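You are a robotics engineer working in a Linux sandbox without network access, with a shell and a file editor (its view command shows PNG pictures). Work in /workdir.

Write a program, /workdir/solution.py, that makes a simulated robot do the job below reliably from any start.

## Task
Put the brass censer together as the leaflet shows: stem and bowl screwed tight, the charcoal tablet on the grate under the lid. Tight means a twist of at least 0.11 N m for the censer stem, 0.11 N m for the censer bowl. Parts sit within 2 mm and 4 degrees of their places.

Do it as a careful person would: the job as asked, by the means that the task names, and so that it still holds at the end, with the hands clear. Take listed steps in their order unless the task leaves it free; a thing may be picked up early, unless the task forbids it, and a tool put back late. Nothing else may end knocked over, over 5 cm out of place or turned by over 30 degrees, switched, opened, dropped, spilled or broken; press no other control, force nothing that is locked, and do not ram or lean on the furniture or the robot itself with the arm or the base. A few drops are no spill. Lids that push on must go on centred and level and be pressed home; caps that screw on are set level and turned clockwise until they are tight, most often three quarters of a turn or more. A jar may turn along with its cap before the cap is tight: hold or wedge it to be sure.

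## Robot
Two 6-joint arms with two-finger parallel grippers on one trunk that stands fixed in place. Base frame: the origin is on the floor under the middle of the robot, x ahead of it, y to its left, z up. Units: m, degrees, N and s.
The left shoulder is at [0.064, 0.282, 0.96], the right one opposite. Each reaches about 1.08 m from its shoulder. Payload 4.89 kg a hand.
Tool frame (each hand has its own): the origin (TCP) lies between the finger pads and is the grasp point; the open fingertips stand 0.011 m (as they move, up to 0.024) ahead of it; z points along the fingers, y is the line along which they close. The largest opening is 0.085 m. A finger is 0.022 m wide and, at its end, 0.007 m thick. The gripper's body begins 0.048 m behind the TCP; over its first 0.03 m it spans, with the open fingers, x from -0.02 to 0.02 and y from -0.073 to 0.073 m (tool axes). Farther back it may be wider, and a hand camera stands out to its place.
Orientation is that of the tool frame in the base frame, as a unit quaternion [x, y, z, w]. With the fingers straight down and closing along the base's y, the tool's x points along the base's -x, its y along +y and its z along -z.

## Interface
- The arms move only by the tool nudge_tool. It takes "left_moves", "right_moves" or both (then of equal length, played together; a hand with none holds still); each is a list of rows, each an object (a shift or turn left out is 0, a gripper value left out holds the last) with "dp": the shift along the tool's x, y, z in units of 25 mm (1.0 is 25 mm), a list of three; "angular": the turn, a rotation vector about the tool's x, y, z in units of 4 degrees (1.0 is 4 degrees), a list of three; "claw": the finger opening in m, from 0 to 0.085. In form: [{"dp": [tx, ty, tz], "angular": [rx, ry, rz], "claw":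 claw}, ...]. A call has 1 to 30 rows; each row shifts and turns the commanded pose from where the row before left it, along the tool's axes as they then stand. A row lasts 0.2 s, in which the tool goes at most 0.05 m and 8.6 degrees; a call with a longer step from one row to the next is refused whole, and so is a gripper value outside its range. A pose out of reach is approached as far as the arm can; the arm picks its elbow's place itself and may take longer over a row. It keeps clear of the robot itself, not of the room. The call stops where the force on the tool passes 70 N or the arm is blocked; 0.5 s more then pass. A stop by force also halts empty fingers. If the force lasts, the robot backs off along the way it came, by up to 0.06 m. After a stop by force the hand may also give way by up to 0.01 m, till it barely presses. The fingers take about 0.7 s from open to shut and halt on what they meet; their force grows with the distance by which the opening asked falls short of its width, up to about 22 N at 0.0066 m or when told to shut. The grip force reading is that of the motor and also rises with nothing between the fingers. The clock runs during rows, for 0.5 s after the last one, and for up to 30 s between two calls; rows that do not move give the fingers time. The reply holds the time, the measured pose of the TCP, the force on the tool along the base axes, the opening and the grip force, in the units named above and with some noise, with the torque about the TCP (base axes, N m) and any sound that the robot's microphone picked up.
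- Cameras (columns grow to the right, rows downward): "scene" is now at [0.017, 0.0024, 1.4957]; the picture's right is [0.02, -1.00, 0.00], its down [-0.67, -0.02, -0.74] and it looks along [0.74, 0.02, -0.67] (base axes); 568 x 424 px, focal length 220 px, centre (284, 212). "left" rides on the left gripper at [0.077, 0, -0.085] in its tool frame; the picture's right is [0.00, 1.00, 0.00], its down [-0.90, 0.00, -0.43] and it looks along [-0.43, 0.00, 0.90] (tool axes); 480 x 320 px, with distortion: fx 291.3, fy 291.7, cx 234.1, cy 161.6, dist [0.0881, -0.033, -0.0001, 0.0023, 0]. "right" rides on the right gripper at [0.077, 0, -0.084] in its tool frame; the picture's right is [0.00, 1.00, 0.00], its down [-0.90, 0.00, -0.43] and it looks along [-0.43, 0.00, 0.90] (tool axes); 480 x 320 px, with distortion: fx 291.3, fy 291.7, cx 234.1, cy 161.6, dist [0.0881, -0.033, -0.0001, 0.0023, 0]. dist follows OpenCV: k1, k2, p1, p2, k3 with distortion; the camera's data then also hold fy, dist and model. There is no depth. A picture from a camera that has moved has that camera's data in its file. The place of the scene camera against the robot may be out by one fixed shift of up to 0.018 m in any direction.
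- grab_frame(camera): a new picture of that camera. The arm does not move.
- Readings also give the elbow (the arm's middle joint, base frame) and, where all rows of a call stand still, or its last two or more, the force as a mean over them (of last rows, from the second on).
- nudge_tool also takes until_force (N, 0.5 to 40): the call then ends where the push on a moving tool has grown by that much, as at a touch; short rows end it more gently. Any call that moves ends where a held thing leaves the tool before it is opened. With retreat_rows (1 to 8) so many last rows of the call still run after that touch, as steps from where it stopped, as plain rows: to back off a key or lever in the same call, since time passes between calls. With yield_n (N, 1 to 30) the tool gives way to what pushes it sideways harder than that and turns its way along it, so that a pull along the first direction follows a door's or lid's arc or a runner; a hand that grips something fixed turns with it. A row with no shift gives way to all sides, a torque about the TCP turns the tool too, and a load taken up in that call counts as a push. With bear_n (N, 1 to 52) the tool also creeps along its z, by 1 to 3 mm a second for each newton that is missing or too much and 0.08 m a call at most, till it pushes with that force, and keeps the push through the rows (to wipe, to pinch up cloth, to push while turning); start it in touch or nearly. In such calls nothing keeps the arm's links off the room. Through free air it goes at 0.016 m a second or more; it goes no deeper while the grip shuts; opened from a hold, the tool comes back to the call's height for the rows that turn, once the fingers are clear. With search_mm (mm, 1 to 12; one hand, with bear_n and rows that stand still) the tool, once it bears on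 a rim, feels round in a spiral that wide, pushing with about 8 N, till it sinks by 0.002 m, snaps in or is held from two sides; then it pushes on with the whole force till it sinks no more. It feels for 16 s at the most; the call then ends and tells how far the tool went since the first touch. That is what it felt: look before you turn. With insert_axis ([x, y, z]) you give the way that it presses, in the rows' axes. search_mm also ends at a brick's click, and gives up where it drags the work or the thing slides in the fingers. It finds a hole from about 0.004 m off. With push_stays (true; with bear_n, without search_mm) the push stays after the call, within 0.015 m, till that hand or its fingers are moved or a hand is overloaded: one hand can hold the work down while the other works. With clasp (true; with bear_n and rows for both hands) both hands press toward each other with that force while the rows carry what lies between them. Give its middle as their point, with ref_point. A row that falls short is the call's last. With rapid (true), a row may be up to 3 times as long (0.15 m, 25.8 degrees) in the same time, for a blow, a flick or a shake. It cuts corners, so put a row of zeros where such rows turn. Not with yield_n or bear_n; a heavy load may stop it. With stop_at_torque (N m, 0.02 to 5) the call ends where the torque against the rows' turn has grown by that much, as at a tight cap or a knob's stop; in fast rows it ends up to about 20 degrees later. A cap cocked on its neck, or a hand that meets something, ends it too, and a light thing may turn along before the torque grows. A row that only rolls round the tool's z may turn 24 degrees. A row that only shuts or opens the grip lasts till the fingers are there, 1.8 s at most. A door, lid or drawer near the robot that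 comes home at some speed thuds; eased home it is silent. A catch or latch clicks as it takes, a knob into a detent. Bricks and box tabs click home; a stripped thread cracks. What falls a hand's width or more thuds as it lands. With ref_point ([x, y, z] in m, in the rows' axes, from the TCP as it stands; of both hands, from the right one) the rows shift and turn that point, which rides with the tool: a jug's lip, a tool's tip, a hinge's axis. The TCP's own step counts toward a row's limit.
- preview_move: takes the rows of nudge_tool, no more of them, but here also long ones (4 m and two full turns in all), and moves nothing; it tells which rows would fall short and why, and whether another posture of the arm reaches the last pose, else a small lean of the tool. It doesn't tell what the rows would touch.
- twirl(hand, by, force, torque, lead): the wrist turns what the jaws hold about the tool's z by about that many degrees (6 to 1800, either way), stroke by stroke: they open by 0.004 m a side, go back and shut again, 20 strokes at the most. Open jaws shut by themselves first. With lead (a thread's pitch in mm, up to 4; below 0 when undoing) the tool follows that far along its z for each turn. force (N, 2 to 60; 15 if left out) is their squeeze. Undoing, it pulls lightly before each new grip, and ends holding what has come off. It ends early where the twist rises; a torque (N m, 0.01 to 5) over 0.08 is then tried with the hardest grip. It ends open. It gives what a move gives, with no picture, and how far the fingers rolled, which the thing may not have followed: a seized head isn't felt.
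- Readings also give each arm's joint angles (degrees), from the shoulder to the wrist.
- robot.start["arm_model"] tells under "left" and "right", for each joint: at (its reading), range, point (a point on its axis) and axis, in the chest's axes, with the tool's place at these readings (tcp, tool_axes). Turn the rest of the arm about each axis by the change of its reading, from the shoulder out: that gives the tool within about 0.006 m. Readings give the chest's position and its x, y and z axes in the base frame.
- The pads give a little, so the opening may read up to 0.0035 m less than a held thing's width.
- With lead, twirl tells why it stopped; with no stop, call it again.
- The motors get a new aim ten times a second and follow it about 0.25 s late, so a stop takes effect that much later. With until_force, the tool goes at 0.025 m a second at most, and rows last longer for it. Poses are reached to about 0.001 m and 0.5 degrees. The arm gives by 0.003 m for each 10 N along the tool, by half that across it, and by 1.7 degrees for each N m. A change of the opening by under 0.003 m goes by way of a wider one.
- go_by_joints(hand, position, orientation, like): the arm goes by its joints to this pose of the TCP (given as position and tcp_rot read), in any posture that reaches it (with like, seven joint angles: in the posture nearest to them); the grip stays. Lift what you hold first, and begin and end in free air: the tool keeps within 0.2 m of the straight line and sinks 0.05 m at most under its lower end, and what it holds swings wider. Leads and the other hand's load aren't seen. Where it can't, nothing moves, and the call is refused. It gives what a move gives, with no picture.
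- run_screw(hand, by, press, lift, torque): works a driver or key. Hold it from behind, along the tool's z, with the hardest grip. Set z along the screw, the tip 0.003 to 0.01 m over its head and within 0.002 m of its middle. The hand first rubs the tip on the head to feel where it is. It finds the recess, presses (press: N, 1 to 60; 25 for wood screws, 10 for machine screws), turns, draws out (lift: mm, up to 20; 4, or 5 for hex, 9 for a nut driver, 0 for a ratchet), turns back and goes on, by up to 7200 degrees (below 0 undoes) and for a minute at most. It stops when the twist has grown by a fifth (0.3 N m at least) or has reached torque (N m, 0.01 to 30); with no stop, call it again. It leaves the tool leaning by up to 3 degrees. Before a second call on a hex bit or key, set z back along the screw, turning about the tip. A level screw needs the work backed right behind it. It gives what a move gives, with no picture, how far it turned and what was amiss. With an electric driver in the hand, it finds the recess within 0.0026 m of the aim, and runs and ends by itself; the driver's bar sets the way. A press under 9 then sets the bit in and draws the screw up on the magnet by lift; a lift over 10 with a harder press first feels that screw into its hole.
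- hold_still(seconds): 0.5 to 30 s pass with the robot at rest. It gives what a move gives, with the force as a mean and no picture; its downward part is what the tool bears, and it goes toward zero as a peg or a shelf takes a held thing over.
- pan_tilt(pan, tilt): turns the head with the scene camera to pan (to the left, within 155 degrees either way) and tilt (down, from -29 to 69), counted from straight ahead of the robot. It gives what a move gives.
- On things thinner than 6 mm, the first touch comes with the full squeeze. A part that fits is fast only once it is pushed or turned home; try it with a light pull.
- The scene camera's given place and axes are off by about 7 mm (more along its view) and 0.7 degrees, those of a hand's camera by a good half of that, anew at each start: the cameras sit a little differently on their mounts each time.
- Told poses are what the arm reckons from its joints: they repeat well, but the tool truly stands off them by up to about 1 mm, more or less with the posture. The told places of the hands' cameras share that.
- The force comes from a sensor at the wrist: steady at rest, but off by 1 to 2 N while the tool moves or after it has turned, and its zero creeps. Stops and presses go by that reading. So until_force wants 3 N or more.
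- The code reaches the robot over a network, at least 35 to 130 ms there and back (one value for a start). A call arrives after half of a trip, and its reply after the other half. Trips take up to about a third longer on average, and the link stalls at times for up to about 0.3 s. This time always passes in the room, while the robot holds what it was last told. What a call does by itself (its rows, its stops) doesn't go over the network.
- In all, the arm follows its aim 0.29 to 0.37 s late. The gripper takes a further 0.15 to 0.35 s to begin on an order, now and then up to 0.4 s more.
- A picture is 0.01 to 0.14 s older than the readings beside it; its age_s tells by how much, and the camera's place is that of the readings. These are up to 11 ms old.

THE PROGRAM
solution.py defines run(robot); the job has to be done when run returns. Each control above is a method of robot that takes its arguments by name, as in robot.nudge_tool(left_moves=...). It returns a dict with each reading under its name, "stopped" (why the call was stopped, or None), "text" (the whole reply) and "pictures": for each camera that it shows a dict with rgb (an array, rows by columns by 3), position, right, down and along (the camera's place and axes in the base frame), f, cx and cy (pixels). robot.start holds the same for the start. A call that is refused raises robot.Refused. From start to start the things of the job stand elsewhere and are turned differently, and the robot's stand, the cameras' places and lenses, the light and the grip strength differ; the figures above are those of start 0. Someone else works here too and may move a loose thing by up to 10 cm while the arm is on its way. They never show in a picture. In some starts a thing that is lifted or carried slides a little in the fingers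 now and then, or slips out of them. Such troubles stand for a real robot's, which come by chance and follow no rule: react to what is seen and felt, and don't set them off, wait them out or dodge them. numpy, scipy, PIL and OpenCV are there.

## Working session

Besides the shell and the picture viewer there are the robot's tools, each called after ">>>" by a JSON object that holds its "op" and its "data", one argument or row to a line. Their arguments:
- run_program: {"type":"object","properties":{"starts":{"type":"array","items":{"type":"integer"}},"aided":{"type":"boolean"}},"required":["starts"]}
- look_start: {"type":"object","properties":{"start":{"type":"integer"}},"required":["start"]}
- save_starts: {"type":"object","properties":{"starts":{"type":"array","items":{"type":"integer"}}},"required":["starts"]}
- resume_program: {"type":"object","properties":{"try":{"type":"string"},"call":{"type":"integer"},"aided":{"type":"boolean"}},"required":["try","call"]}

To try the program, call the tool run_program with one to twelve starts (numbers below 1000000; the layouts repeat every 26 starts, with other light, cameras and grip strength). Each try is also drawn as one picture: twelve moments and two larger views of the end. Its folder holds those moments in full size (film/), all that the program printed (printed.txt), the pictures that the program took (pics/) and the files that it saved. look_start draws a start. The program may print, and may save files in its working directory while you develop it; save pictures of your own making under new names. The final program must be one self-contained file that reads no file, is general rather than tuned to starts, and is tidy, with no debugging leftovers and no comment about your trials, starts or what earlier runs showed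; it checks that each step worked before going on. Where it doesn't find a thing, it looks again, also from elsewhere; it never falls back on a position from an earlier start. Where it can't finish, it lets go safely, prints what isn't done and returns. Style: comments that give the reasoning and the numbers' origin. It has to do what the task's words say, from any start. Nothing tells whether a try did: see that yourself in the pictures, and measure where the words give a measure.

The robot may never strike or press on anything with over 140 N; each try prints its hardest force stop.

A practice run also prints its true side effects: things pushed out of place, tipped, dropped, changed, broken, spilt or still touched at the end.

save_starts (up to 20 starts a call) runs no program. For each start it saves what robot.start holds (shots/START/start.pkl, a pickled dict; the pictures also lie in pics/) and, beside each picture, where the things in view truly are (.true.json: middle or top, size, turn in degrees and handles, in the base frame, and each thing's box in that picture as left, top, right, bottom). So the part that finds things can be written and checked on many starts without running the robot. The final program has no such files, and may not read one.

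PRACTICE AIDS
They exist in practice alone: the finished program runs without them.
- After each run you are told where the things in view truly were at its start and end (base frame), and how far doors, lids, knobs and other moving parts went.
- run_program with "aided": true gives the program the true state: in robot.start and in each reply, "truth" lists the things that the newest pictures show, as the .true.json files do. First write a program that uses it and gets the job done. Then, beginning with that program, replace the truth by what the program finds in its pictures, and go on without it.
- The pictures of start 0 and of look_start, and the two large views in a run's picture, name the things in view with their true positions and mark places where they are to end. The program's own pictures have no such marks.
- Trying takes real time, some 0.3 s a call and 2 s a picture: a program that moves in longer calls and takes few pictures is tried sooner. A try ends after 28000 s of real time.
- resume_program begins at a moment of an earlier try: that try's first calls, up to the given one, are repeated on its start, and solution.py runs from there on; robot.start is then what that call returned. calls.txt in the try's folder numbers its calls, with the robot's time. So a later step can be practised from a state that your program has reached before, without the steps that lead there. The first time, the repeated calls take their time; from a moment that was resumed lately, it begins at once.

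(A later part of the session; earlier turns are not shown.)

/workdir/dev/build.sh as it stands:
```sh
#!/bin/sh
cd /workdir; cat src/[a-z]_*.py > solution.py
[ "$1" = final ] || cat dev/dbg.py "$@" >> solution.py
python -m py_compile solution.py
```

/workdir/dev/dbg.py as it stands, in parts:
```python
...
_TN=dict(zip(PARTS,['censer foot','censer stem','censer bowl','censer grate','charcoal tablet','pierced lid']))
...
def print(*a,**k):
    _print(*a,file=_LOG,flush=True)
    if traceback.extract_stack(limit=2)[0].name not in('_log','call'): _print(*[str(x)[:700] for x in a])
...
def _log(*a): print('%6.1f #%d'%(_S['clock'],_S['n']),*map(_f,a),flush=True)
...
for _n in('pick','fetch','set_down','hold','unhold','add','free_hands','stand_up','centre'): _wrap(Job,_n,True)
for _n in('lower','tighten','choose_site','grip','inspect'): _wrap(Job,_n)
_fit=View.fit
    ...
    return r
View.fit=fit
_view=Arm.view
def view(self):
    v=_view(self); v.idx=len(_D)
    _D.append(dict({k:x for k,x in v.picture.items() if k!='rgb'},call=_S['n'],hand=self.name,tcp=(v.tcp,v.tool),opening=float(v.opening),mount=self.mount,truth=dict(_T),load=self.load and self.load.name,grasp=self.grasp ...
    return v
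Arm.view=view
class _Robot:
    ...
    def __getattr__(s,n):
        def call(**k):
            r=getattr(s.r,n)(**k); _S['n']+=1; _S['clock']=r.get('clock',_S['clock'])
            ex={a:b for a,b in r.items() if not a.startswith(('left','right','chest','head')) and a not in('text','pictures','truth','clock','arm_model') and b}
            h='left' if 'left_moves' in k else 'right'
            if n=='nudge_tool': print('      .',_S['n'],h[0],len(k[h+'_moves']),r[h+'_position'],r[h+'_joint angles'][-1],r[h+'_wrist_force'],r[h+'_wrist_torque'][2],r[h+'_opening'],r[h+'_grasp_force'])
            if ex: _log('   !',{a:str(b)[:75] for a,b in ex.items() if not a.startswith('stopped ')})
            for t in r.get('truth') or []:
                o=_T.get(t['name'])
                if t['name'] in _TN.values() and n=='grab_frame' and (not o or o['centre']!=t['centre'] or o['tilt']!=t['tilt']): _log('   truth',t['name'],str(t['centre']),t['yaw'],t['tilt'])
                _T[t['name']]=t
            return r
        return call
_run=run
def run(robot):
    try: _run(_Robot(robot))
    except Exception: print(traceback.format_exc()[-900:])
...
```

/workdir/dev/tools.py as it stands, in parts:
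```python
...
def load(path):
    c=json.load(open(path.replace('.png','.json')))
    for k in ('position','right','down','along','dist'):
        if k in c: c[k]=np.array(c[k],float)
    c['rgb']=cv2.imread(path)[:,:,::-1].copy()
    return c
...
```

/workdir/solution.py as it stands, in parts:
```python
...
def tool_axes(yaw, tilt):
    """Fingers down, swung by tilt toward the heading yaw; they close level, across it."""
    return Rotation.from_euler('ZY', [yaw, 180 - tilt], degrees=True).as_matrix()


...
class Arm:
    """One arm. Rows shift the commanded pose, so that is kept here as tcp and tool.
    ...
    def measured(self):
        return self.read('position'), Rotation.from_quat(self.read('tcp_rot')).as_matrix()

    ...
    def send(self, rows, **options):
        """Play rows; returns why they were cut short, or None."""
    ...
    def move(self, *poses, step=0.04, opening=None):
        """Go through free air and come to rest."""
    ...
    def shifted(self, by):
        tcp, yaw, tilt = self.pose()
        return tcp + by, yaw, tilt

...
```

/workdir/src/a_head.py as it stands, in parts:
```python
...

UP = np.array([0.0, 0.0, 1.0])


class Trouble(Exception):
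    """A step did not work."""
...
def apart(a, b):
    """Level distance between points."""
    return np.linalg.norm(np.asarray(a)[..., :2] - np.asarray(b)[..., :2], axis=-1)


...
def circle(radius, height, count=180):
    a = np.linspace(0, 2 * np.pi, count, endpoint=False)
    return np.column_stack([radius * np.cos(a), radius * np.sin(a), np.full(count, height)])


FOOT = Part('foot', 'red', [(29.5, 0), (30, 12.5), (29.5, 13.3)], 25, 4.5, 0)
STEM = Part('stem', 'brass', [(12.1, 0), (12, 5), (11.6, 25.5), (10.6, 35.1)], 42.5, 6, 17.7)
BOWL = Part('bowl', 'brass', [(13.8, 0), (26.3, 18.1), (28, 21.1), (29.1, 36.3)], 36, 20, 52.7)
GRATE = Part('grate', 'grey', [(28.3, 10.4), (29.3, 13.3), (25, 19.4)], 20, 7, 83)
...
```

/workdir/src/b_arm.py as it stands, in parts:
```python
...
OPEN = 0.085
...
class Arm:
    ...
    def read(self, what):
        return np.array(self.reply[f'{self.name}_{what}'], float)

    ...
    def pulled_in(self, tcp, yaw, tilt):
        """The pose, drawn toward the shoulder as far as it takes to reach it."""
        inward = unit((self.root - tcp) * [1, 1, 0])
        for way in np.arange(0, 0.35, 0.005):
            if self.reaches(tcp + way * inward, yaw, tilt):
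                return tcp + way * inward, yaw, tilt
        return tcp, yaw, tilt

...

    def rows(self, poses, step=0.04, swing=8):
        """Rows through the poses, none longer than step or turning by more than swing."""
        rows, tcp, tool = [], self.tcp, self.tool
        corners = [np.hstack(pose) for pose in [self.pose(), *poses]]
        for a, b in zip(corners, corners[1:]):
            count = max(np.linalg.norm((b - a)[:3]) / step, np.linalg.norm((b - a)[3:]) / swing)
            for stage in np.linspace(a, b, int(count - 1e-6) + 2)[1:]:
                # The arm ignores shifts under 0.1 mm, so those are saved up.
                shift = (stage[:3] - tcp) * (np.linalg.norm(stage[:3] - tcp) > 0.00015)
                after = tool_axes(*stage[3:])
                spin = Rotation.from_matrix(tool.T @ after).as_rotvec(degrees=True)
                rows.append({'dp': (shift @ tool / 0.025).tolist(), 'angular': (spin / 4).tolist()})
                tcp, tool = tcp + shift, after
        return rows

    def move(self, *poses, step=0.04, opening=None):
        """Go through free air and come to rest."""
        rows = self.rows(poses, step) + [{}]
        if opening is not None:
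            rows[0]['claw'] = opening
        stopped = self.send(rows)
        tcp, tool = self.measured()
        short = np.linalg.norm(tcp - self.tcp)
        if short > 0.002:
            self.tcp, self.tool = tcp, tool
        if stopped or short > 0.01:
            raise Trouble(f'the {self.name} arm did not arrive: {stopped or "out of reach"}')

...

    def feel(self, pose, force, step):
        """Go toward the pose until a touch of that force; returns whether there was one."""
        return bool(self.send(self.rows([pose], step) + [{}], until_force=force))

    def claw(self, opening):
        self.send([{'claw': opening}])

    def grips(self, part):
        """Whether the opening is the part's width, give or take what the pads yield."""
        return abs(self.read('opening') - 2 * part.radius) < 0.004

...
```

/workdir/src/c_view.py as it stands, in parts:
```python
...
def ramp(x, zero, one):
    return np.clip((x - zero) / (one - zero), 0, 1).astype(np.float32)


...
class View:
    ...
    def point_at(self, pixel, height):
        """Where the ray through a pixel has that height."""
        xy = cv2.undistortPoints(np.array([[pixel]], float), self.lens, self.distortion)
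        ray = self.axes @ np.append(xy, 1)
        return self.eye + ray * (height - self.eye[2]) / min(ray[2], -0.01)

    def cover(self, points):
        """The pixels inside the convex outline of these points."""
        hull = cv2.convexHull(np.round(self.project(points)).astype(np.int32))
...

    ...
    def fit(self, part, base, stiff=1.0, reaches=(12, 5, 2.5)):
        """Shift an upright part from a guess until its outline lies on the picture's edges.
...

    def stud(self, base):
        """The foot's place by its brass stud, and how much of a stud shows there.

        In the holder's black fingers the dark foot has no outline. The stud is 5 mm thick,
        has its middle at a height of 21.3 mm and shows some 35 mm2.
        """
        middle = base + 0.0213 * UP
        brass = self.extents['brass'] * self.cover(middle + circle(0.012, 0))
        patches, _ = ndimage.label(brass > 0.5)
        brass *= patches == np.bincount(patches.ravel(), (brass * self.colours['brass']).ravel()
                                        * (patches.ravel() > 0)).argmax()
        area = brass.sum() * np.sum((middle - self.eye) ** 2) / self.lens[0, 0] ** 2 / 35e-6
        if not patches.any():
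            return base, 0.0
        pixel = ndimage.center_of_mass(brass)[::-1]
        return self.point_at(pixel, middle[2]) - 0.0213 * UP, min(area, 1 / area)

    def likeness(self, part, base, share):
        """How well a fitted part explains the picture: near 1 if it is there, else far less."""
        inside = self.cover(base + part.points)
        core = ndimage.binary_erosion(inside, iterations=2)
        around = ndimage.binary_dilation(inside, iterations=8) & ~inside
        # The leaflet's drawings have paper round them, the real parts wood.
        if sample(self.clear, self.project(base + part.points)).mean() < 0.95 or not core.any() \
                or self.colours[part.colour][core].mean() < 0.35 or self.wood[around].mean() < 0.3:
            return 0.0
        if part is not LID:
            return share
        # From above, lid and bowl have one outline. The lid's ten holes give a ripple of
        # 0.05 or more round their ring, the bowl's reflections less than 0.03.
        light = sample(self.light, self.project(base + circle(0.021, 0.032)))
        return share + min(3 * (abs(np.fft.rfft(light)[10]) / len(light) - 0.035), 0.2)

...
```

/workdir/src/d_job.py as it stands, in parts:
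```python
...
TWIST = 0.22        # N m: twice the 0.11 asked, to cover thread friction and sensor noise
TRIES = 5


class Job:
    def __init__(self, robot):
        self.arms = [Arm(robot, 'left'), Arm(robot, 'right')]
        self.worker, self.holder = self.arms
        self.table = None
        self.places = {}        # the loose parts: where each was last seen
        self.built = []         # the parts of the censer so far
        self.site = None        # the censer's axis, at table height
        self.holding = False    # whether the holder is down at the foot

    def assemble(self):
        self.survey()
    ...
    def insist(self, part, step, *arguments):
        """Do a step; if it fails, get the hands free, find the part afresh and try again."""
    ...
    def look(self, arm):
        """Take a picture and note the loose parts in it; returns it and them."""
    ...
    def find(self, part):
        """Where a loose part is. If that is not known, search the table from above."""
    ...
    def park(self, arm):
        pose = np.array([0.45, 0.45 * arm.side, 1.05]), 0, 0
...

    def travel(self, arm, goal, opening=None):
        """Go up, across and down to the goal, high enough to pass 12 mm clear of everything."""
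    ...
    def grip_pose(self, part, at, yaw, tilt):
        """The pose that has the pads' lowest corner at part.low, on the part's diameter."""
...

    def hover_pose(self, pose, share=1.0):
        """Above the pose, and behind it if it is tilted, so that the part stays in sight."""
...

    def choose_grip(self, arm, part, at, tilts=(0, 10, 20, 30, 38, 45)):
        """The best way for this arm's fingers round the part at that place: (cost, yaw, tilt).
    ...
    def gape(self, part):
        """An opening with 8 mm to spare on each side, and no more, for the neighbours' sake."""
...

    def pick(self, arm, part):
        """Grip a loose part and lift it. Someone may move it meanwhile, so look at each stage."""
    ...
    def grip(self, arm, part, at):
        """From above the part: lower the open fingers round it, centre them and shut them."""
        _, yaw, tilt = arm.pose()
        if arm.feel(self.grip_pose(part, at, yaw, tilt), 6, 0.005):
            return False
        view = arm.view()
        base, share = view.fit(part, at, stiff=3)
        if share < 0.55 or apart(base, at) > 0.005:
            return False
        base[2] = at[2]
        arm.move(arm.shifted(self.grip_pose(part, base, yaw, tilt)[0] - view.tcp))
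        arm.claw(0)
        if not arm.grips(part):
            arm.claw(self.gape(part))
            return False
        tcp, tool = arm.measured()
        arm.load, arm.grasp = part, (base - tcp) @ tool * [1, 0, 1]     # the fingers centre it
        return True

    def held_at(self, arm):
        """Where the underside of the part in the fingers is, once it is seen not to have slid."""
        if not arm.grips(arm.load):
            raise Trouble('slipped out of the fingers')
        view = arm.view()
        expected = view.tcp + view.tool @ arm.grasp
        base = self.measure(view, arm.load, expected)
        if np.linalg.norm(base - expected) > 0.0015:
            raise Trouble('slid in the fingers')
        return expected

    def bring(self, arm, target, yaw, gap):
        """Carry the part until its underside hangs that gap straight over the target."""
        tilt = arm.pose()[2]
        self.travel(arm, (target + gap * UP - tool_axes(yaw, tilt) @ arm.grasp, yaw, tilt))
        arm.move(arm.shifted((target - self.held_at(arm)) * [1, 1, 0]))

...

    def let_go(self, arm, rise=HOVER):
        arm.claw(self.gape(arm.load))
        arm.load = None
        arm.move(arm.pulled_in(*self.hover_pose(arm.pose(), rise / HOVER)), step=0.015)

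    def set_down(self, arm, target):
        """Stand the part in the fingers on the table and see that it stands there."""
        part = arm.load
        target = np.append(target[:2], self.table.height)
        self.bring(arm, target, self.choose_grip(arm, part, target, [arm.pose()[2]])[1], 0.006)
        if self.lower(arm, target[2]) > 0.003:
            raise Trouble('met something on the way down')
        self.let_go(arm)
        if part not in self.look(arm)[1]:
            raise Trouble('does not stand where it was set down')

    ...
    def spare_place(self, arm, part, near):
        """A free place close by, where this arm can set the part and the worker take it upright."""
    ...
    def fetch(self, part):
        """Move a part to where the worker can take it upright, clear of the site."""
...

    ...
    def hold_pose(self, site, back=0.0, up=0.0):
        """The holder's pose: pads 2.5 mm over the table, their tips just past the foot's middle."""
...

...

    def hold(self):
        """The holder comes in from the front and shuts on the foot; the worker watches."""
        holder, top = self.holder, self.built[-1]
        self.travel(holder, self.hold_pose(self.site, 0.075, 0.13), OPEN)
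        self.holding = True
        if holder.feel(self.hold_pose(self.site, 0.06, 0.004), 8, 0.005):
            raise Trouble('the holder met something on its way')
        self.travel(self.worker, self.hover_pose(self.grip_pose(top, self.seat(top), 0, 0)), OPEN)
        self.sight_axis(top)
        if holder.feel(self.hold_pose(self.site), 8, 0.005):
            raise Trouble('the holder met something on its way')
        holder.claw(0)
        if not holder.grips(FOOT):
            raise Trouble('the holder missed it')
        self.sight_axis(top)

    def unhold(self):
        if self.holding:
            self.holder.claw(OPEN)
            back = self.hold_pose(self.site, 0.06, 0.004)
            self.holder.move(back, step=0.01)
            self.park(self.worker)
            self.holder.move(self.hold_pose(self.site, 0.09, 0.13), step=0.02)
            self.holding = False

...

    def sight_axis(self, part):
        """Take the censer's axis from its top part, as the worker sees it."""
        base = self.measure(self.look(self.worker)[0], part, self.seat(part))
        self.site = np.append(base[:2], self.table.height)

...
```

View /workdir/pics/m.png

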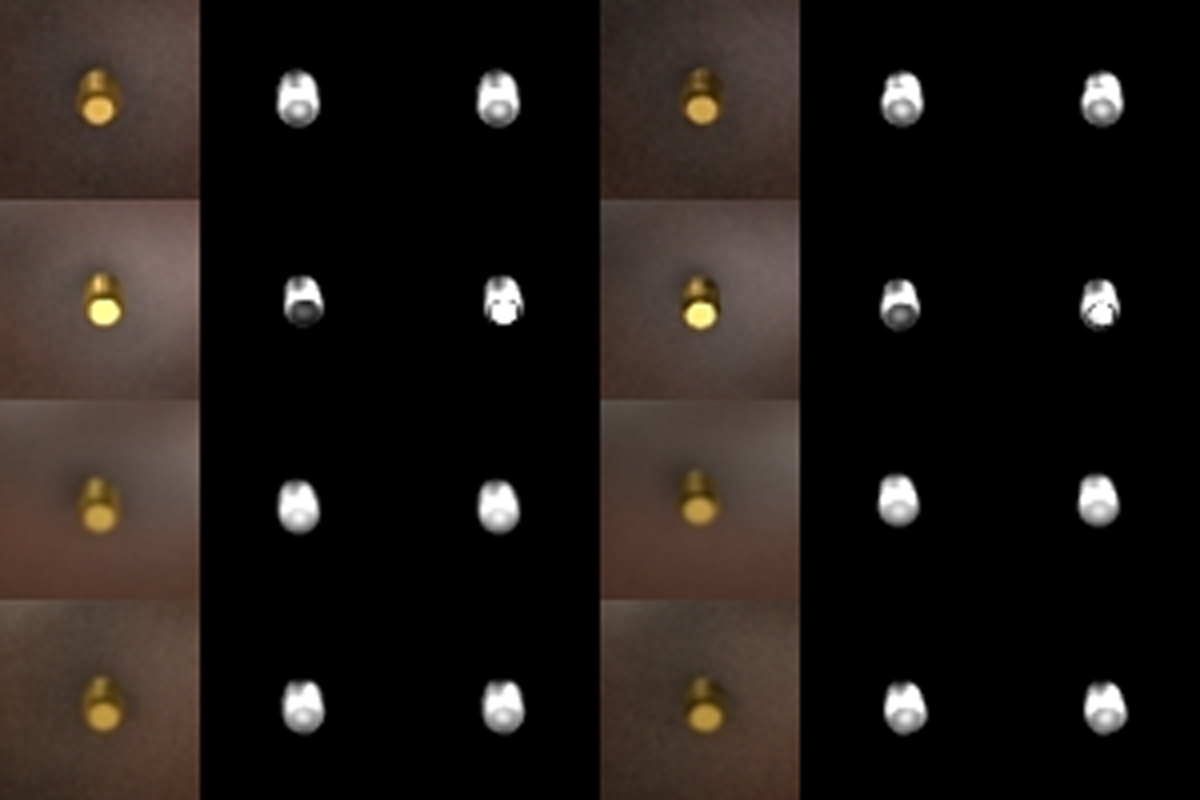

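```bash
cd /workdir; cut -c1-170 runs/017_start2/printed.txt | grep -v 'truth.*\(lid\|tablet\|grate\|bowl\)' | sed -n 12,75p
```

```text
  20.7 #15 >> pick left foot
      . 16 l 30 [0.7895, -0.0439, 0.8845] 0.0 [-0.6, 0.5, 1.4] -0.02 0.0766 0.0
      . 17 l 3 [0.7933, -0.0456, 0.829] 0.0 [-0.5, 0.3, 1.1] -0.02 0.0766 0.1
  33.1 #18   fit pick measure v6 foot [793.8, -45.4, 741.0] d [-0.1, 0.0, 0.3] 1
      . 19 l 14 [0.7932, -0.0463, 0.7657] 0.0 [-0.1, 0.0, -0.1] 0.01 0.0766 0.2
  36.8 #20   fit g grip v7 foot [793.7, -45.4, 741.2] d [-0.3, -0.2, -0.1] 0.7167
      . 21 l 2 [0.7942, -0.045, 0.7647] -0.1 [-0.1, -0.2, 0.2] 0.02 0.0766 0.0
      . 22 l 1 [0.7941, -0.0451, 0.7649] -0.1 [0.1, 0.0, 0.1] 0.01 0.0587 20.7
  39.7 #22 grip left foot [793.7, -45.4, 741.2] -> True
      . 23 l 3 [0.7937, -0.0449, 0.7844] -0.1 [-0.1, -0.2, -1.4] -0.01 0.0587 20.6
  40.9 #23 choose_site -> [735.0, -40.0, 741.2]
  40.9 #23 >> set_down left [735.0, -40.0, 741.2]
      . 24 l 7 [0.7352, -0.0408, 0.7715] 0.2 [0.4, -0.2, -0.8] 0.0 0.0587 20.8
  43.0 #25   fit held_at measure v8 foot [734.8, -40.6, 747.8] d [-0.1, -0.4, 0.0] 0.775
      . 26 l 2 [0.7353, -0.0408, 0.7715] 0.2 [0.3, 0.0, -0.7] 0.01 0.0587 20.8
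      . 27 l 13 [0.7352, -0.0406, 0.7647] 0.2 [-0.3, 0.2, 0.5] 0.0 0.0587 21.2
  46.4 #27    ! {stopped:stopped in row 9 (left hand): the force on the tool changed by as much as was asked; the commanded pose now lies on the row's line, as far along 
  46.4 #27 lower left 0.7412 -> -0.0001988
      . 28 l 1 [0.7352, -0.0406, 0.7647] 0.2 [0.0, 0.3, 0.0] -0.01 0.0766 0.0
      . 29 l 6 [0.7354, -0.0406, 0.8299] 0.2 [0.3, 0.1, -0.3] -0.01 0.0766 0.1
  49.5 #30 >> hold
      . 31 l 21 [0.451, 0.4509, 1.0492] -24.7 [0.7, -0.1, -1.3] 0.01 0.0766 0.0
      . 32 r 25 [0.6523, -0.0545, 0.8902] 5.4 [0.9, 0.2, 0.7] 0.02 0.0851 0.0
      . 33 r 27 [0.6675, -0.0521, 0.7637] 5.2 [0.1, -0.2, 0.6] 0.01 0.0851 0.0
      . 34 l 30 [0.7359, -0.0421, 0.8301] 24.8 [0.4, -0.5, -1.0] 0.02 0.0851 0.0
      . 35 l 1 [0.7358, -0.0421, 0.8301] 24.8 [0.5, -0.3, -1.4] 0.03 0.0851 0.0
  74.2 #36   fit sight_axis measure v10 foot [734.7, -41.2, 741.2] d [0.0, -0.3, 0.1] 1
      . 37 r 14 [0.7257, -0.0418, 0.7605] 4.6 [0.7, 0.5, 0.3] -0.05 0.0851 0.0
      . 38 r 1 [0.7256, -0.0418, 0.7606] 4.6 [0.3, 1.0, 0.9] -0.11 0.0587 20.8
  79.8 #39   fit sight_axis measure v11 foot [734.8, -41.5, 741.2] d [-0.3, 1.0, 0.5] 0.6667
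  79.8 #39 >> add stem
  79.8 #39 >> pick left stem
      . 40 l 11 [0.7552, 0.134, 0.8347] -0.1 [0.2, -0.2, -0.5] 0.01 0.0409 0.0
  82.8 #41   fit pick measure v12 stem [755.0, 134.0, 740.7] d [0.2, -0.0, -0.3] 1
      . 42 l 14 [0.7564, 0.1333, 0.7706] -0.1 [0.3, 0.4, 0.1] 0.0 0.0409 0.0
  86.5 #43   fit g grip v13 stem [755.2, 133.9, 740.4] d [0.2, 0.1, -0.0] 1
      . 44 l 2 [0.7554, 0.1343, 0.7706] -0.1 [0.5, 0.2, 0.4] 0.0 0.0409 0.0
      . 45 l 1 [0.7554, 0.1343, 0.7706] -0.1 [0.3, 0.1, 0.2] 0.0 0.0238 20.8
  89.0 #45 grip left stem [755.2, 133.9, 740.4] -> True
      . 46 l 3 [0.7553, 0.1341, 0.7908] -0.1 [0.2, -0.1, -1.6] -0.01 0.0238 20.7
      . 47 l 20 [0.7362, -0.0407, 0.8002] 102.0 [0.0, -1.3, -4.3] 0.08 0.0238 20.8
  94.9 #48    truth censer foot [0.735, -0.039, 0.752] -99 0
  94.9 #48   fit held_at measure v14 stem [736.1, -40.9, 770.0] d [-0.1, -0.5, 0.7] 0.9231
      . 49 l 2 [0.7339, -0.0409, 0.8005] 102.1 [0.5, -1.4, -4.7] 0.09 0.0238 21.2
      . 50 l 15 [0.7342, -0.0409, 0.7957] 102.1 [-0.5, 0.1, 0.4] 0.0 0.0238 20.8
  98.5 #50    ! {stopped:stopped in row 9 (left hand): the force on the tool changed by as much as was asked; the commanded pose now lies on the row's line, as far along 
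  98.5 #50 lower left 0.7621 -> 0.003401
stem: does not go onto its stud
  98.5 #50 >> free_hands
Traceback (most recent call last):
  File "solution.py", line 1049, in run
    try: _run(_Robot(robot))
         ~~~~^^^^^^^^^^^^^^^
  File "solution.py", line 987, in run
    job.assemble()
    ~~~~~~~~~~~~^^
  File "solution.py", line 521, in assemble
    self.insist(part, self.add, part)
    ~~~~~~~~~~~^^^^^^^^^^^^^^^^^^^^^^
  File "solution.py", line 528, in insist
    self.free_hands()
    ~~~~~~~~~~~~~~~^^
  File "solution.py", line 1014, in g
    r=f(self,*a,**k)
```

```bash
cd /workdir; cat src/[abc]_*.py > solution.py; cat >> solution.py <<'E'
def run(robot):
    np.set_printoptions(precision=1,suppress=True,linewidth=200,sign=' ',floatmode='fixed')
    a=Arm(robot,'left'); b=Arm(robot,'right'); b.move((np.array([.45,-.45,1.05]),0,0))
    rng=np.random.default_rng(0)
    for i in range(14):
        t=np.array([.74,0,.9])+rng.uniform(-.06,.06,3); yaw=rng.uniform(-90,90)
        a.move((t,yaw,0),step=.03); e=lambda:(a.measured()[0]-t)*1e3
        out=[e()]
        a.send([{}]*4); out.append(e())
        for k in range(4):
            d=t-a.measured()[0]
            if i%2: a.move(a.shifted(d))
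            else: a.send([{'dp':(d@a.tool/.025).tolist()},{}])
            out.append(e())
        print(i%2,*out,Rotation.from_matrix(a.measured()[1]@tool_axes(yaw,0).T).as_rotvec(degrees=True))
        a.tcp=a.tcp
E
```

```text
(no output)
```

>>> {"op": "run_program", "data": {
  "starts": [2],
  "aided": true
}}

```text
start 2: the program ran to its end; ended at 115 s after 85 calls; force stops 0; side effects: none; picture: runs/018_start2/film.png
truly, at the start (base frame, m): censer foot middle [0.794, -0.045, 0.752], turned -99.0 degrees; censer grate middle [0.993, -0.019, 0.75], turned 24.0 degrees; charcoal tablet middle [0.864, 0.083, 0.747], turned 33.0 degrees; pierced lid middle [1.043, 0.151, 0.767], turned 90.0 degrees; censer stem middle [0.755, 0.135, 0.761], turned 163.0 degrees; censer bowl middle [0.917, 0.241, 0.758], turned 84.0 degrees; long tape strip middle [0.805, 0.605, 0.827], its own corners [[0.806, 0.621, 0.845], [0.79, 0.612, 0.845], [0.803, 0.59, 0.809], [0.819, 0.599, 0.809]], 69% lying open; tape holder middle [0.836, 0.551, 0.791], turned -150.0 degrees
truly, at the end (base frame, m): censer foot middle [0.794, -0.045, 0.752], turned -99.0 degrees; censer grate middle [0.993, -0.019, 0.75], turned 24.0 degrees; charcoal tablet middle [0.864, 0.083, 0.747], turned 33.0 degrees; pierced lid middle [1.043, 0.151, 0.767], turned 90.0 degrees; censer stem middle [0.755, 0.135, 0.761], turned 163.0 degrees; censer bowl middle [0.917, 0.241, 0.758], turned 84.0 degrees
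0 [-0.1 -0.2 -0.0] [ 0.1  0.0  0.4] [ 0.1  0.0  0.4] [ 0.2  0.2 -0.8] [-0.0  0.0  0.5] [-0.0  0.0  0.5] [ 0.1  0.1 -0.1]
1 [-0.4  0.2  0.2] [-0.4  0.1  0.3] [-0.4  0.1  0.3] [ 0.7  0.4 -0.7] [-0.3 -0.7  0.5] [-0.1  0.3 -0.6] [-0.2 -0.2  0.0]
0 [-0.7 -0.1  0.1] [-0.7 -0.1  0.1] [ 0.5  0.1  0.2] [ 0.5 -0.0  0.2] [-0.9 -0.2 -0.0] [ 0.4 -0.1 -0.0] [-0.1 -0.2 -0.0]
1 [-0.7 -0.2 -0.5] [-0.9 -0.0 -0.1] [ 0.2 -0.0  0.0] [ 0.1 -0.0  0.0] [ 0.1 -0.0  0.0] [ 0.1 -0.0  0.0] [-0.1 -0.1 -0.0]
0 [-0.6  0.2 -0.2] [-0.6  0.1 -0.2] [-0.6  0.1 -0.1] [ 0.5 -0.7 -0.1] [ 0.4  0.4  0.8] [-0.4  0.1  0.1] [-0.2  0.1 -0.2]
1 [-1.2 -0.6  0.4] [-1.1 -0.5  0.1] [-0.2  0.8  0.0] [ 0.8 -0.0 -0.2] [ 0.0 -0.1 -0.2] [ 0.0 -0.1 -0.3] [-0.1 -0.0 -0.0]
0 [-1.3 -0.0  0.5] [-1.4 -0.0  0.5] [ 1.0  0.2 -0.5] [-0.0  0.2  0.5] [-0.0  0.2  0.5] [-0.0 -0.7 -0.5] [-0.2  0.0 -0.1]
1 [-1.0 -0.3  0.3] [-1.1 -0.3  0.2] [ 0.0 -0.1  0.5] [ 0.0  0.0 -0.5] [ 0.2 -0.1  0.2] [ 0.2 -0.1  0.1] [-0.1  0.1 -0.2]
0 [-1.0  0.1 -0.2] [-0.9  0.0 -0.1] [ 0.2 -0.9 -0.2] [-0.1  0.2  1.0] [-0.0  0.2 -0.1] [ 0.1  0.2 -0.0] [-0.1  0.1 -0.0]
1 [-0.8 -0.2 -0.2] [-0.9 -0.2 -0.1] [ 0.2 -0.1 -0.1] [ 0.2 -0.1  0.0] [ 0.2 -0.1  0.0] [ 0.2 -0.1  0.0] [-0.1 -0.1 -0.1]
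0 [-0.6 -0.3  0.3] [-0.6 -0.5  0.3] [ 0.4 -0.4 -0.0] [-0.8  0.6  0.3] [ 0.2 -0.3 -0.9] [ 0.3 -0.3  0.2] [-0.1  0.1  0.1]
1 [-0.4 -0.4  0.4] [-0.3 -0.4  0.6] [-0.4 -0.5 -0.5] [ 0.5  0.8  0.5] [-0.3 -0.4 -0.5] [-0.4 -0.3  0.3] [ 0.1  0.1 -0.0]
0 [-0.7 -0.4  1.1] [-0.6 -0.4  1.0] [ 0.2  0.6 -0.3] [-0.6 -0.5 -0.4] [ 0.3 -0.6 -0.2] [ 0.3  0.5  0.8] [-0.2 -0.1 -0.1]
1 [-1.1 -0.1  0.2] [-1.0 -0.4  0.7] [ 0.1 -0.2 -0.3] [ 0.1 -0.3 -0.2] [-0.2  0.9  0.8] [ 0.0 -0.1 -0.3] [ 0.1  0.1  0.0]
```

```bash
cd /workdir; python - <<'E'
def sub(f,a,b):
    s=open(f).read(); assert s.count(a)==1,(f,a,s.count(a)); open(f,'w').write(s.replace(a,b))
def between(f,a,b,new):
    s=open(f).read(); i=s.index(a); j=s.index(b,i); open(f,'w').write(s[:i]+new+s[j:])
A,V,J='src/b_arm.py','src/c_view.py','src/d_job.py'
sub(A,"""    def feel(self""","""    def home_in(self, place):
        \"\"\"Get the TCP straight over a place. The joints stick by up to 1 mm, so it takes repeats.\"\"\"
        for _ in range(6):
            miss = (place - self.read('position')) * LEVEL
            if np.linalg.norm(miss) < 0.00035:
                return
            self.move(self.shifted(0.7 * miss))

    def feel(self""")
sub('src/a_head.py',"UP = np.array([0.0, 0.0, 1.0])\n","UP = np.array([0.0, 0.0, 1.0])\nLEVEL = 1 - UP      # multiplied by this, a vector loses its upright part\n")
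for f in (A,J): s=open(f).read(); open(f,'w').write(s.replace('* [1, 1, 0]','* LEVEL'))
between(V,"    def stud(self","    def likeness",'''    def stud(self, base):
        """The foot's place by its brass stud, and how near the patch comes to a stud's size.

        The stud has its middle 21.3 mm over the table and shows about 50 mm2, blur included.
        """
        middle = base + 0.0213 * UP
        brass = self.extents['brass'] * self.cover(middle + circle(0.012, 0))
        size = brass.sum() * np.sum((middle - self.eye) ** 2) / self.lens[0, 0] ** 2 / 50e-6
        if brass.max(initial=0) < 0.5:
            return base, 0.0
        pixel = ndimage.center_of_mass(ramp(brass, 0.3, 0.7))[::-1]
        return self.point_at(pixel, middle[2]) - 0.0213 * UP, min(size, 1 / size)

''')
sub(J,"""        arm.move(arm.shifted(self.grip_pose(part, base, yaw, tilt)[0] - view.tcp))
""","""        arm.home_in(self.grip_pose(part, base, yaw, tilt)[0])
""")
between(J,"    def bring(self","    def let_go",'''    def bring(self, arm, target, yaw):
        """Carry the part until the middle of its underside hangs just over the target."""
        tilt = arm.pose()[2]
        self.travel(arm, (target + 0.015 * UP - tool_axes(yaw, tilt) @ arm.grasp, yaw, tilt))
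        self.check_load(arm)

    def lower(self, arm, target, depth=0.0):
        """Lead the part's underside through the target and on by that depth, until it bears.

        Returns how far it stays short. At 5 mm/s the arm's lag adds only 3 N to the touch.
        """
        _, yaw, tilt = arm.pose()
        tcp = target - arm.tool @ arm.grasp
        if not arm.feel((tcp + 0.003 * UP, yaw, tilt), 5, 0.004):
            arm.home_in(tcp)
            arm.feel(arm.shifted(-UP * (depth + 0.009)), 5, 0.001)
        if not arm.grips(arm.load):
            raise Trouble('slipped out of the fingers')
        return arm.read('position')[2] - tcp[2] + depth

''')
between(J,"    def held_at","    def bring",'''    def check_load(self, arm):
        """See that the part still sits in the fingers as it was gripped."""
        if not arm.grips(arm.load):
            raise Trouble('slipped out of the fingers')
        view = arm.view()
        expected = view.tcp + view.tool @ arm.grasp
        if np.linalg.norm(view.fit(arm.load, expected)[0] - expected) > 0.0015:
            raise Trouble('slid in the fingers')

''')
sub(J,"""[arm.pose()[2]])[1], 0.006)
        if self.lower(arm, target[2]) > 0.003:
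""","""[arm.pose()[2]])[1])
        if self.lower(arm, target) > 0.012:
""")
sub(J,"        self.check_load(arm)\n","")
between(J,"    def hold(self)","    def unhold",'''    def hold(self):
        """The holder comes in from the front and shuts on the foot; the worker watches."""
        holder, top = self.holder, self.built[-1]
        self.travel(holder, self.hold_pose(self.site, 0.075, 0.13), OPEN)
        self.holding = True
        if holder.feel(self.hold_pose(self.site, 0.06, 0.004), 8, 0.005):
            raise Trouble('the holder met something on its way')
        self.site = self.sight(top, [0])
        if holder.feel(self.hold_pose(self.site), 8, 0.005):
            raise Trouble('the holder met something on its way')
        holder.claw(0)
        if not holder.grips(FOOT):
            raise Trouble('the holder missed it')
        self.site = self.sight(top)

''')
between(J,"    def sight_axis","def run(",'''    def sight(self, part, yaws=(90, -90)):
        """The axis of the censer's top part, as the worker sees it from above.

        From opposite sides, errors in the part's height and the camera's mount cancel.
        """
        worker, seat = self.worker, self.seat(part)
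        found = []
        for yaw in sorted(yaws, key=lambda yaw: abs(yaw - worker.pose()[1])):
            self.travel(worker, self.hover_pose(self.grip_pose(part, seat, yaw, 0)), 0.06)
            view = worker.view()
            # Between the holder's black fingers the dark foot has no outline.
            base, share = view.stud(seat) if part is FOOT else view.fit(part, seat)
            if share < 0.55:
                raise Trouble(f'the {part.name} is not to be seen on the censer')
            found.append(base[:2])
        return np.append(np.mean(found, 0), self.table.height)

    # ---- building

    def add(self, part):
        """Take the next part to the censer and set it on."""
        worker = self.worker
        cost, _, tilt = self.choose_grip(worker, part, self.find(part))
        if cost == np.inf:
            self.unhold()
        if cost == np.inf or tilt and part in STROKES:      # screwing needs an upright hand
            self.fetch(part)
        if not self.holding:
            self.hold()
        self.pick(worker, part)
        top = self.seat(self.built[-1]) + self.built[-1].height * UP
        if part in STROKES:
            self.set_on_stud(part, top)
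        else:
            self.lay_on(part, top)
        self.built.append(part)

    def lay_on(self, part, top):
        worker, seat = self.worker, self.seat(part)
        self.bring(worker, top, self.choose_grip(worker, part, seat, [worker.pose()[2]])[1])
        self.check_load(worker)
        # Caught on a rim, it would stand 3 mm (tablet) or 6 mm too high.
        if self.lower(worker, top, top[2] - seat[2]) > 0.002:
            raise Trouble('does not go down to its seat')
        self.let_go(worker)

    def centre(self, part):
        """See that a laid part is on the axis; two squeezes crosswise bring it there."""
        worker = self.worker
        at = self.sight(part)
        if apart(at, self.site) > 0.001:
            for yaw in (45, -45):
                pose = self.grip_pose(part, self.seat(part), yaw, 0)
                if worker.feel(pose, 6, 0.005, OPEN):
                    raise Trouble('lies in the way of the fingers')
                worker.home_in(pose[0])
                worker.claw(0)
                worker.claw(self.gape(part))
            at = self.sight(part)
        if apart(at, self.site) > 0.0013:
            raise Trouble('sits off centre')
        if part is GRATE:
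            self.site = at

    def set_on_stud(self, part, top):
        """Find the stud with the part's bore, and give it a first stroke so that it stays."""
        worker = self.worker
        self.bring(worker, top, self.stroke_pose(part)[1])
        self.check_load(worker)
        # The bore takes the stud from 0.8 mm off, and the thread begins 3.5 mm down.
        for aside in [0, 0, *circle(0.0009, 0, 6), *circle(0.0018, 0, 10)]:
            if self.lower(worker, top + aside, 0.0035) < 0.0017:
                self.turned = 0
                self.stroke(part)
                worker.load = None
                return
        raise Trouble('does not go onto its stud')

    def stroke_pose(self, part):
        """Where a stroke begins, so that the fingers stay off the holder's side throughout."""
        return self.grip_pose(part, self.seat(part), self.holder.pose()[1] + STROKES[part] / 2, 0)

    def stroke(self, part):
        """Turn clockwise, pressing with about 5 N (2 N a mm); returns whether it met the seat."""
        worker = self.worker
        tcp, first, _ = worker.shifted(-0.0022 * UP)
        # The seat is hard and comes after four turns, so the last 90 degrees go slowly.
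        fast = np.clip(4 * 360 - 90 - self.turned, 0, STROKES[part])
        met = worker.send(worker.rows([(tcp, first, 0), (tcp, first - fast, 0)], swing=12),
                          stop_at_torque=0.2)
        if not met and fast < STROKES[part]:
            met = worker.send(worker.rows([(tcp, first - STROKES[part], 0)], swing=2),
                              stop_at_torque=0.1)
        self.turned += first - worker.pose()[1]
        worker.send(worker.rows([worker.shifted(0.002 * UP * (not met))]))
        return bool(met)

    def screw_tight(self, part):
        """Turn the part down its stud, stroke by stroke, and tighten it."""
        worker, pose = self.worker, self.stroke_pose(part)
        met = False
        while self.turned < 6 * 360:
            worker.claw(2 * part.radius + 0.011)
            worker.move(pose, step=0.01, swing=20)
            worker.home_in(pose[0])
            worker.claw(0)
            if not worker.grips(part):
                raise Trouble('came off its stud')
            if not met:
                met = self.stroke(part)
            elif self.tighten(part) > 0.16:
                self.site = self.sight(part)
                return
            else:
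                met = False
        raise Trouble('its thread does not take')

    def tighten(self, part):
        """Turn on in small steps up to TWIST, then open; returns the twist that it bore.

        The sensor's zero drifts with the wrist's roll, so it is read before and after.
        """
        worker = self.worker
        readings = [worker.read('wrist_torque')[2]]
        while readings[-1] - readings[0] < TWIST and len(readings) < 35:
            tcp, yaw, _ = worker.pose()
            worker.send(worker.rows([(tcp, yaw - 1.5, 0)]) + [{}])
            readings.append(worker.read('wrist_torque')[2])
        worker.claw(2 * part.radius + 0.011)
        self.turned += 1.5 * len(readings)
        return max(readings) - worker.read('wrist_torque')[2]

    # ---- after trouble, and at the end

    def free_hands(self):
        """Put down whatever a hand still carries."""
        for arm in self.arms:
            if arm.load and arm.grips(arm.load):
                self.set_down(arm, self.spare_place(arm, arm.load, arm.tcp))
            elif arm.load:
                arm.load = None
                arm.move(arm.pulled_in(*arm.shifted(0.08 * UP)), opening=OPEN)
                self.look(arm)

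    def finish(self):
        self.unhold()
        for arm in self.arms:
            self.park(arm)


''')
sub(J,"""            self.insist(part, self.add, part)
""","""            self.insist(part, self.add, part)
            self.insist(part, self.screw_tight if part in STROKES else self.centre, part)
""")
sub(J,"TRIES = 5\n","STROKES = {STEM: 135, BOWL: 135}\nTRIES = 3\n")
sub(J,"        self.holding = False    # whether the holder is down at the foot\n","        self.holding = False    # whether the holder is down at the foot\n        self.turned = 0         # how far the newest part has been screwed\n")
sub(A,"""    def move(self, *poses, step=0.04, opening=None):
        \"\"\"Go through free air and come to rest.\"\"\"
        rows = self.rows(poses, step) + [{}]
        if opening is not None:
            rows[0]['claw'] = opening
        stopped = self.send(rows)
""","""    def move(self, *poses, step=0.04, swing=8, opening=None):
        \"\"\"Go through free air and come to rest.\"\"\"
        stopped = self.send(self.rows(poses, step, swing, opening) + [{}])
""")
sub(A,"def rows(self, poses, step=0.04, swing=8):","def rows(self, poses, step=0.04, swing=8, opening=None):")
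sub(A,"""                tcp, tool = tcp + shift, after
""","""                tcp, tool = tcp + shift, after
        if opening:
            rows[0]['claw'] = opening
""")
sub(A,"def feel(self, pose, force, step):","def feel(self, pose, force, step, opening=None):")
sub(A,"self.rows([pose], step) + [{}]","self.rows([pose], step, 8, opening) + [{}]")
D='dev/dbg.py'
sub(D,"('lower','tighten','choose_site','grip','inspect')","('lower','tighten','choose_site','grip','sight','stroke')")
sub(D,"View.fit=fit\n","View.fit=fit\n_wrap(View,'stud')\n_ARMS=[]; _ai=Arm.__init__\ndef _init(s,*a): _ai(s,*a); _ARMS.append(s)\nArm.__init__=_init\n")
sub(D,"                _T[t['name']]=t\n","""                _T[t['name']]=t
                for a in _ARMS:
                    if a.load and _TN[a.load]==t['name'] and a.name+'_position' in r:
                        R=Rotation.from_quat(r[a.name+'_tcp_rot']).as_matrix()
                        _log('   inhand',a.load,(np.array(t['centre'])-r[a.name+'_position']-UP*a.load.height/2)@R-a.grasp,t['tilt'])
""")
E
cat > dev/ed.py <<'E'
def sub(f,a,b):
    s=open(f).read(); assert s.count(a)==1,(f,a,s.count(a)); open(f,'w').write(s.replace(a,b))
def between(f,a,b,new):
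    s=open(f).read(); i=s.index(a); j=s.index(b,i); open(f,'w').write(s[:i]+new+s[j:])
H,A,V,J,D=['/workdir/'+x for x in('src/a_head.py','src/b_arm.py','src/c_view.py','src/d_job.py','dev/dbg.py')]
E
grep -n "swing=2[02]" src/*.py
```

```text
src/d_job.py:519:            worker.move(pose, step=0.01, swing=20)
```

```bash
cd /workdir/dev; python - <<'E'
from ed import *
sub(J,"worker.move(pose, step=0.01, swing=20)","worker.move((pose[0], worker.pose()[1], 0), pose, swing=20)")
sub(J,"worker.feel(pose, 6, 0.005, OPEN)","worker.feel(pose, 6, 0.005, self.gape(part))")
E
./build.sh
```

```text
(no output)
```

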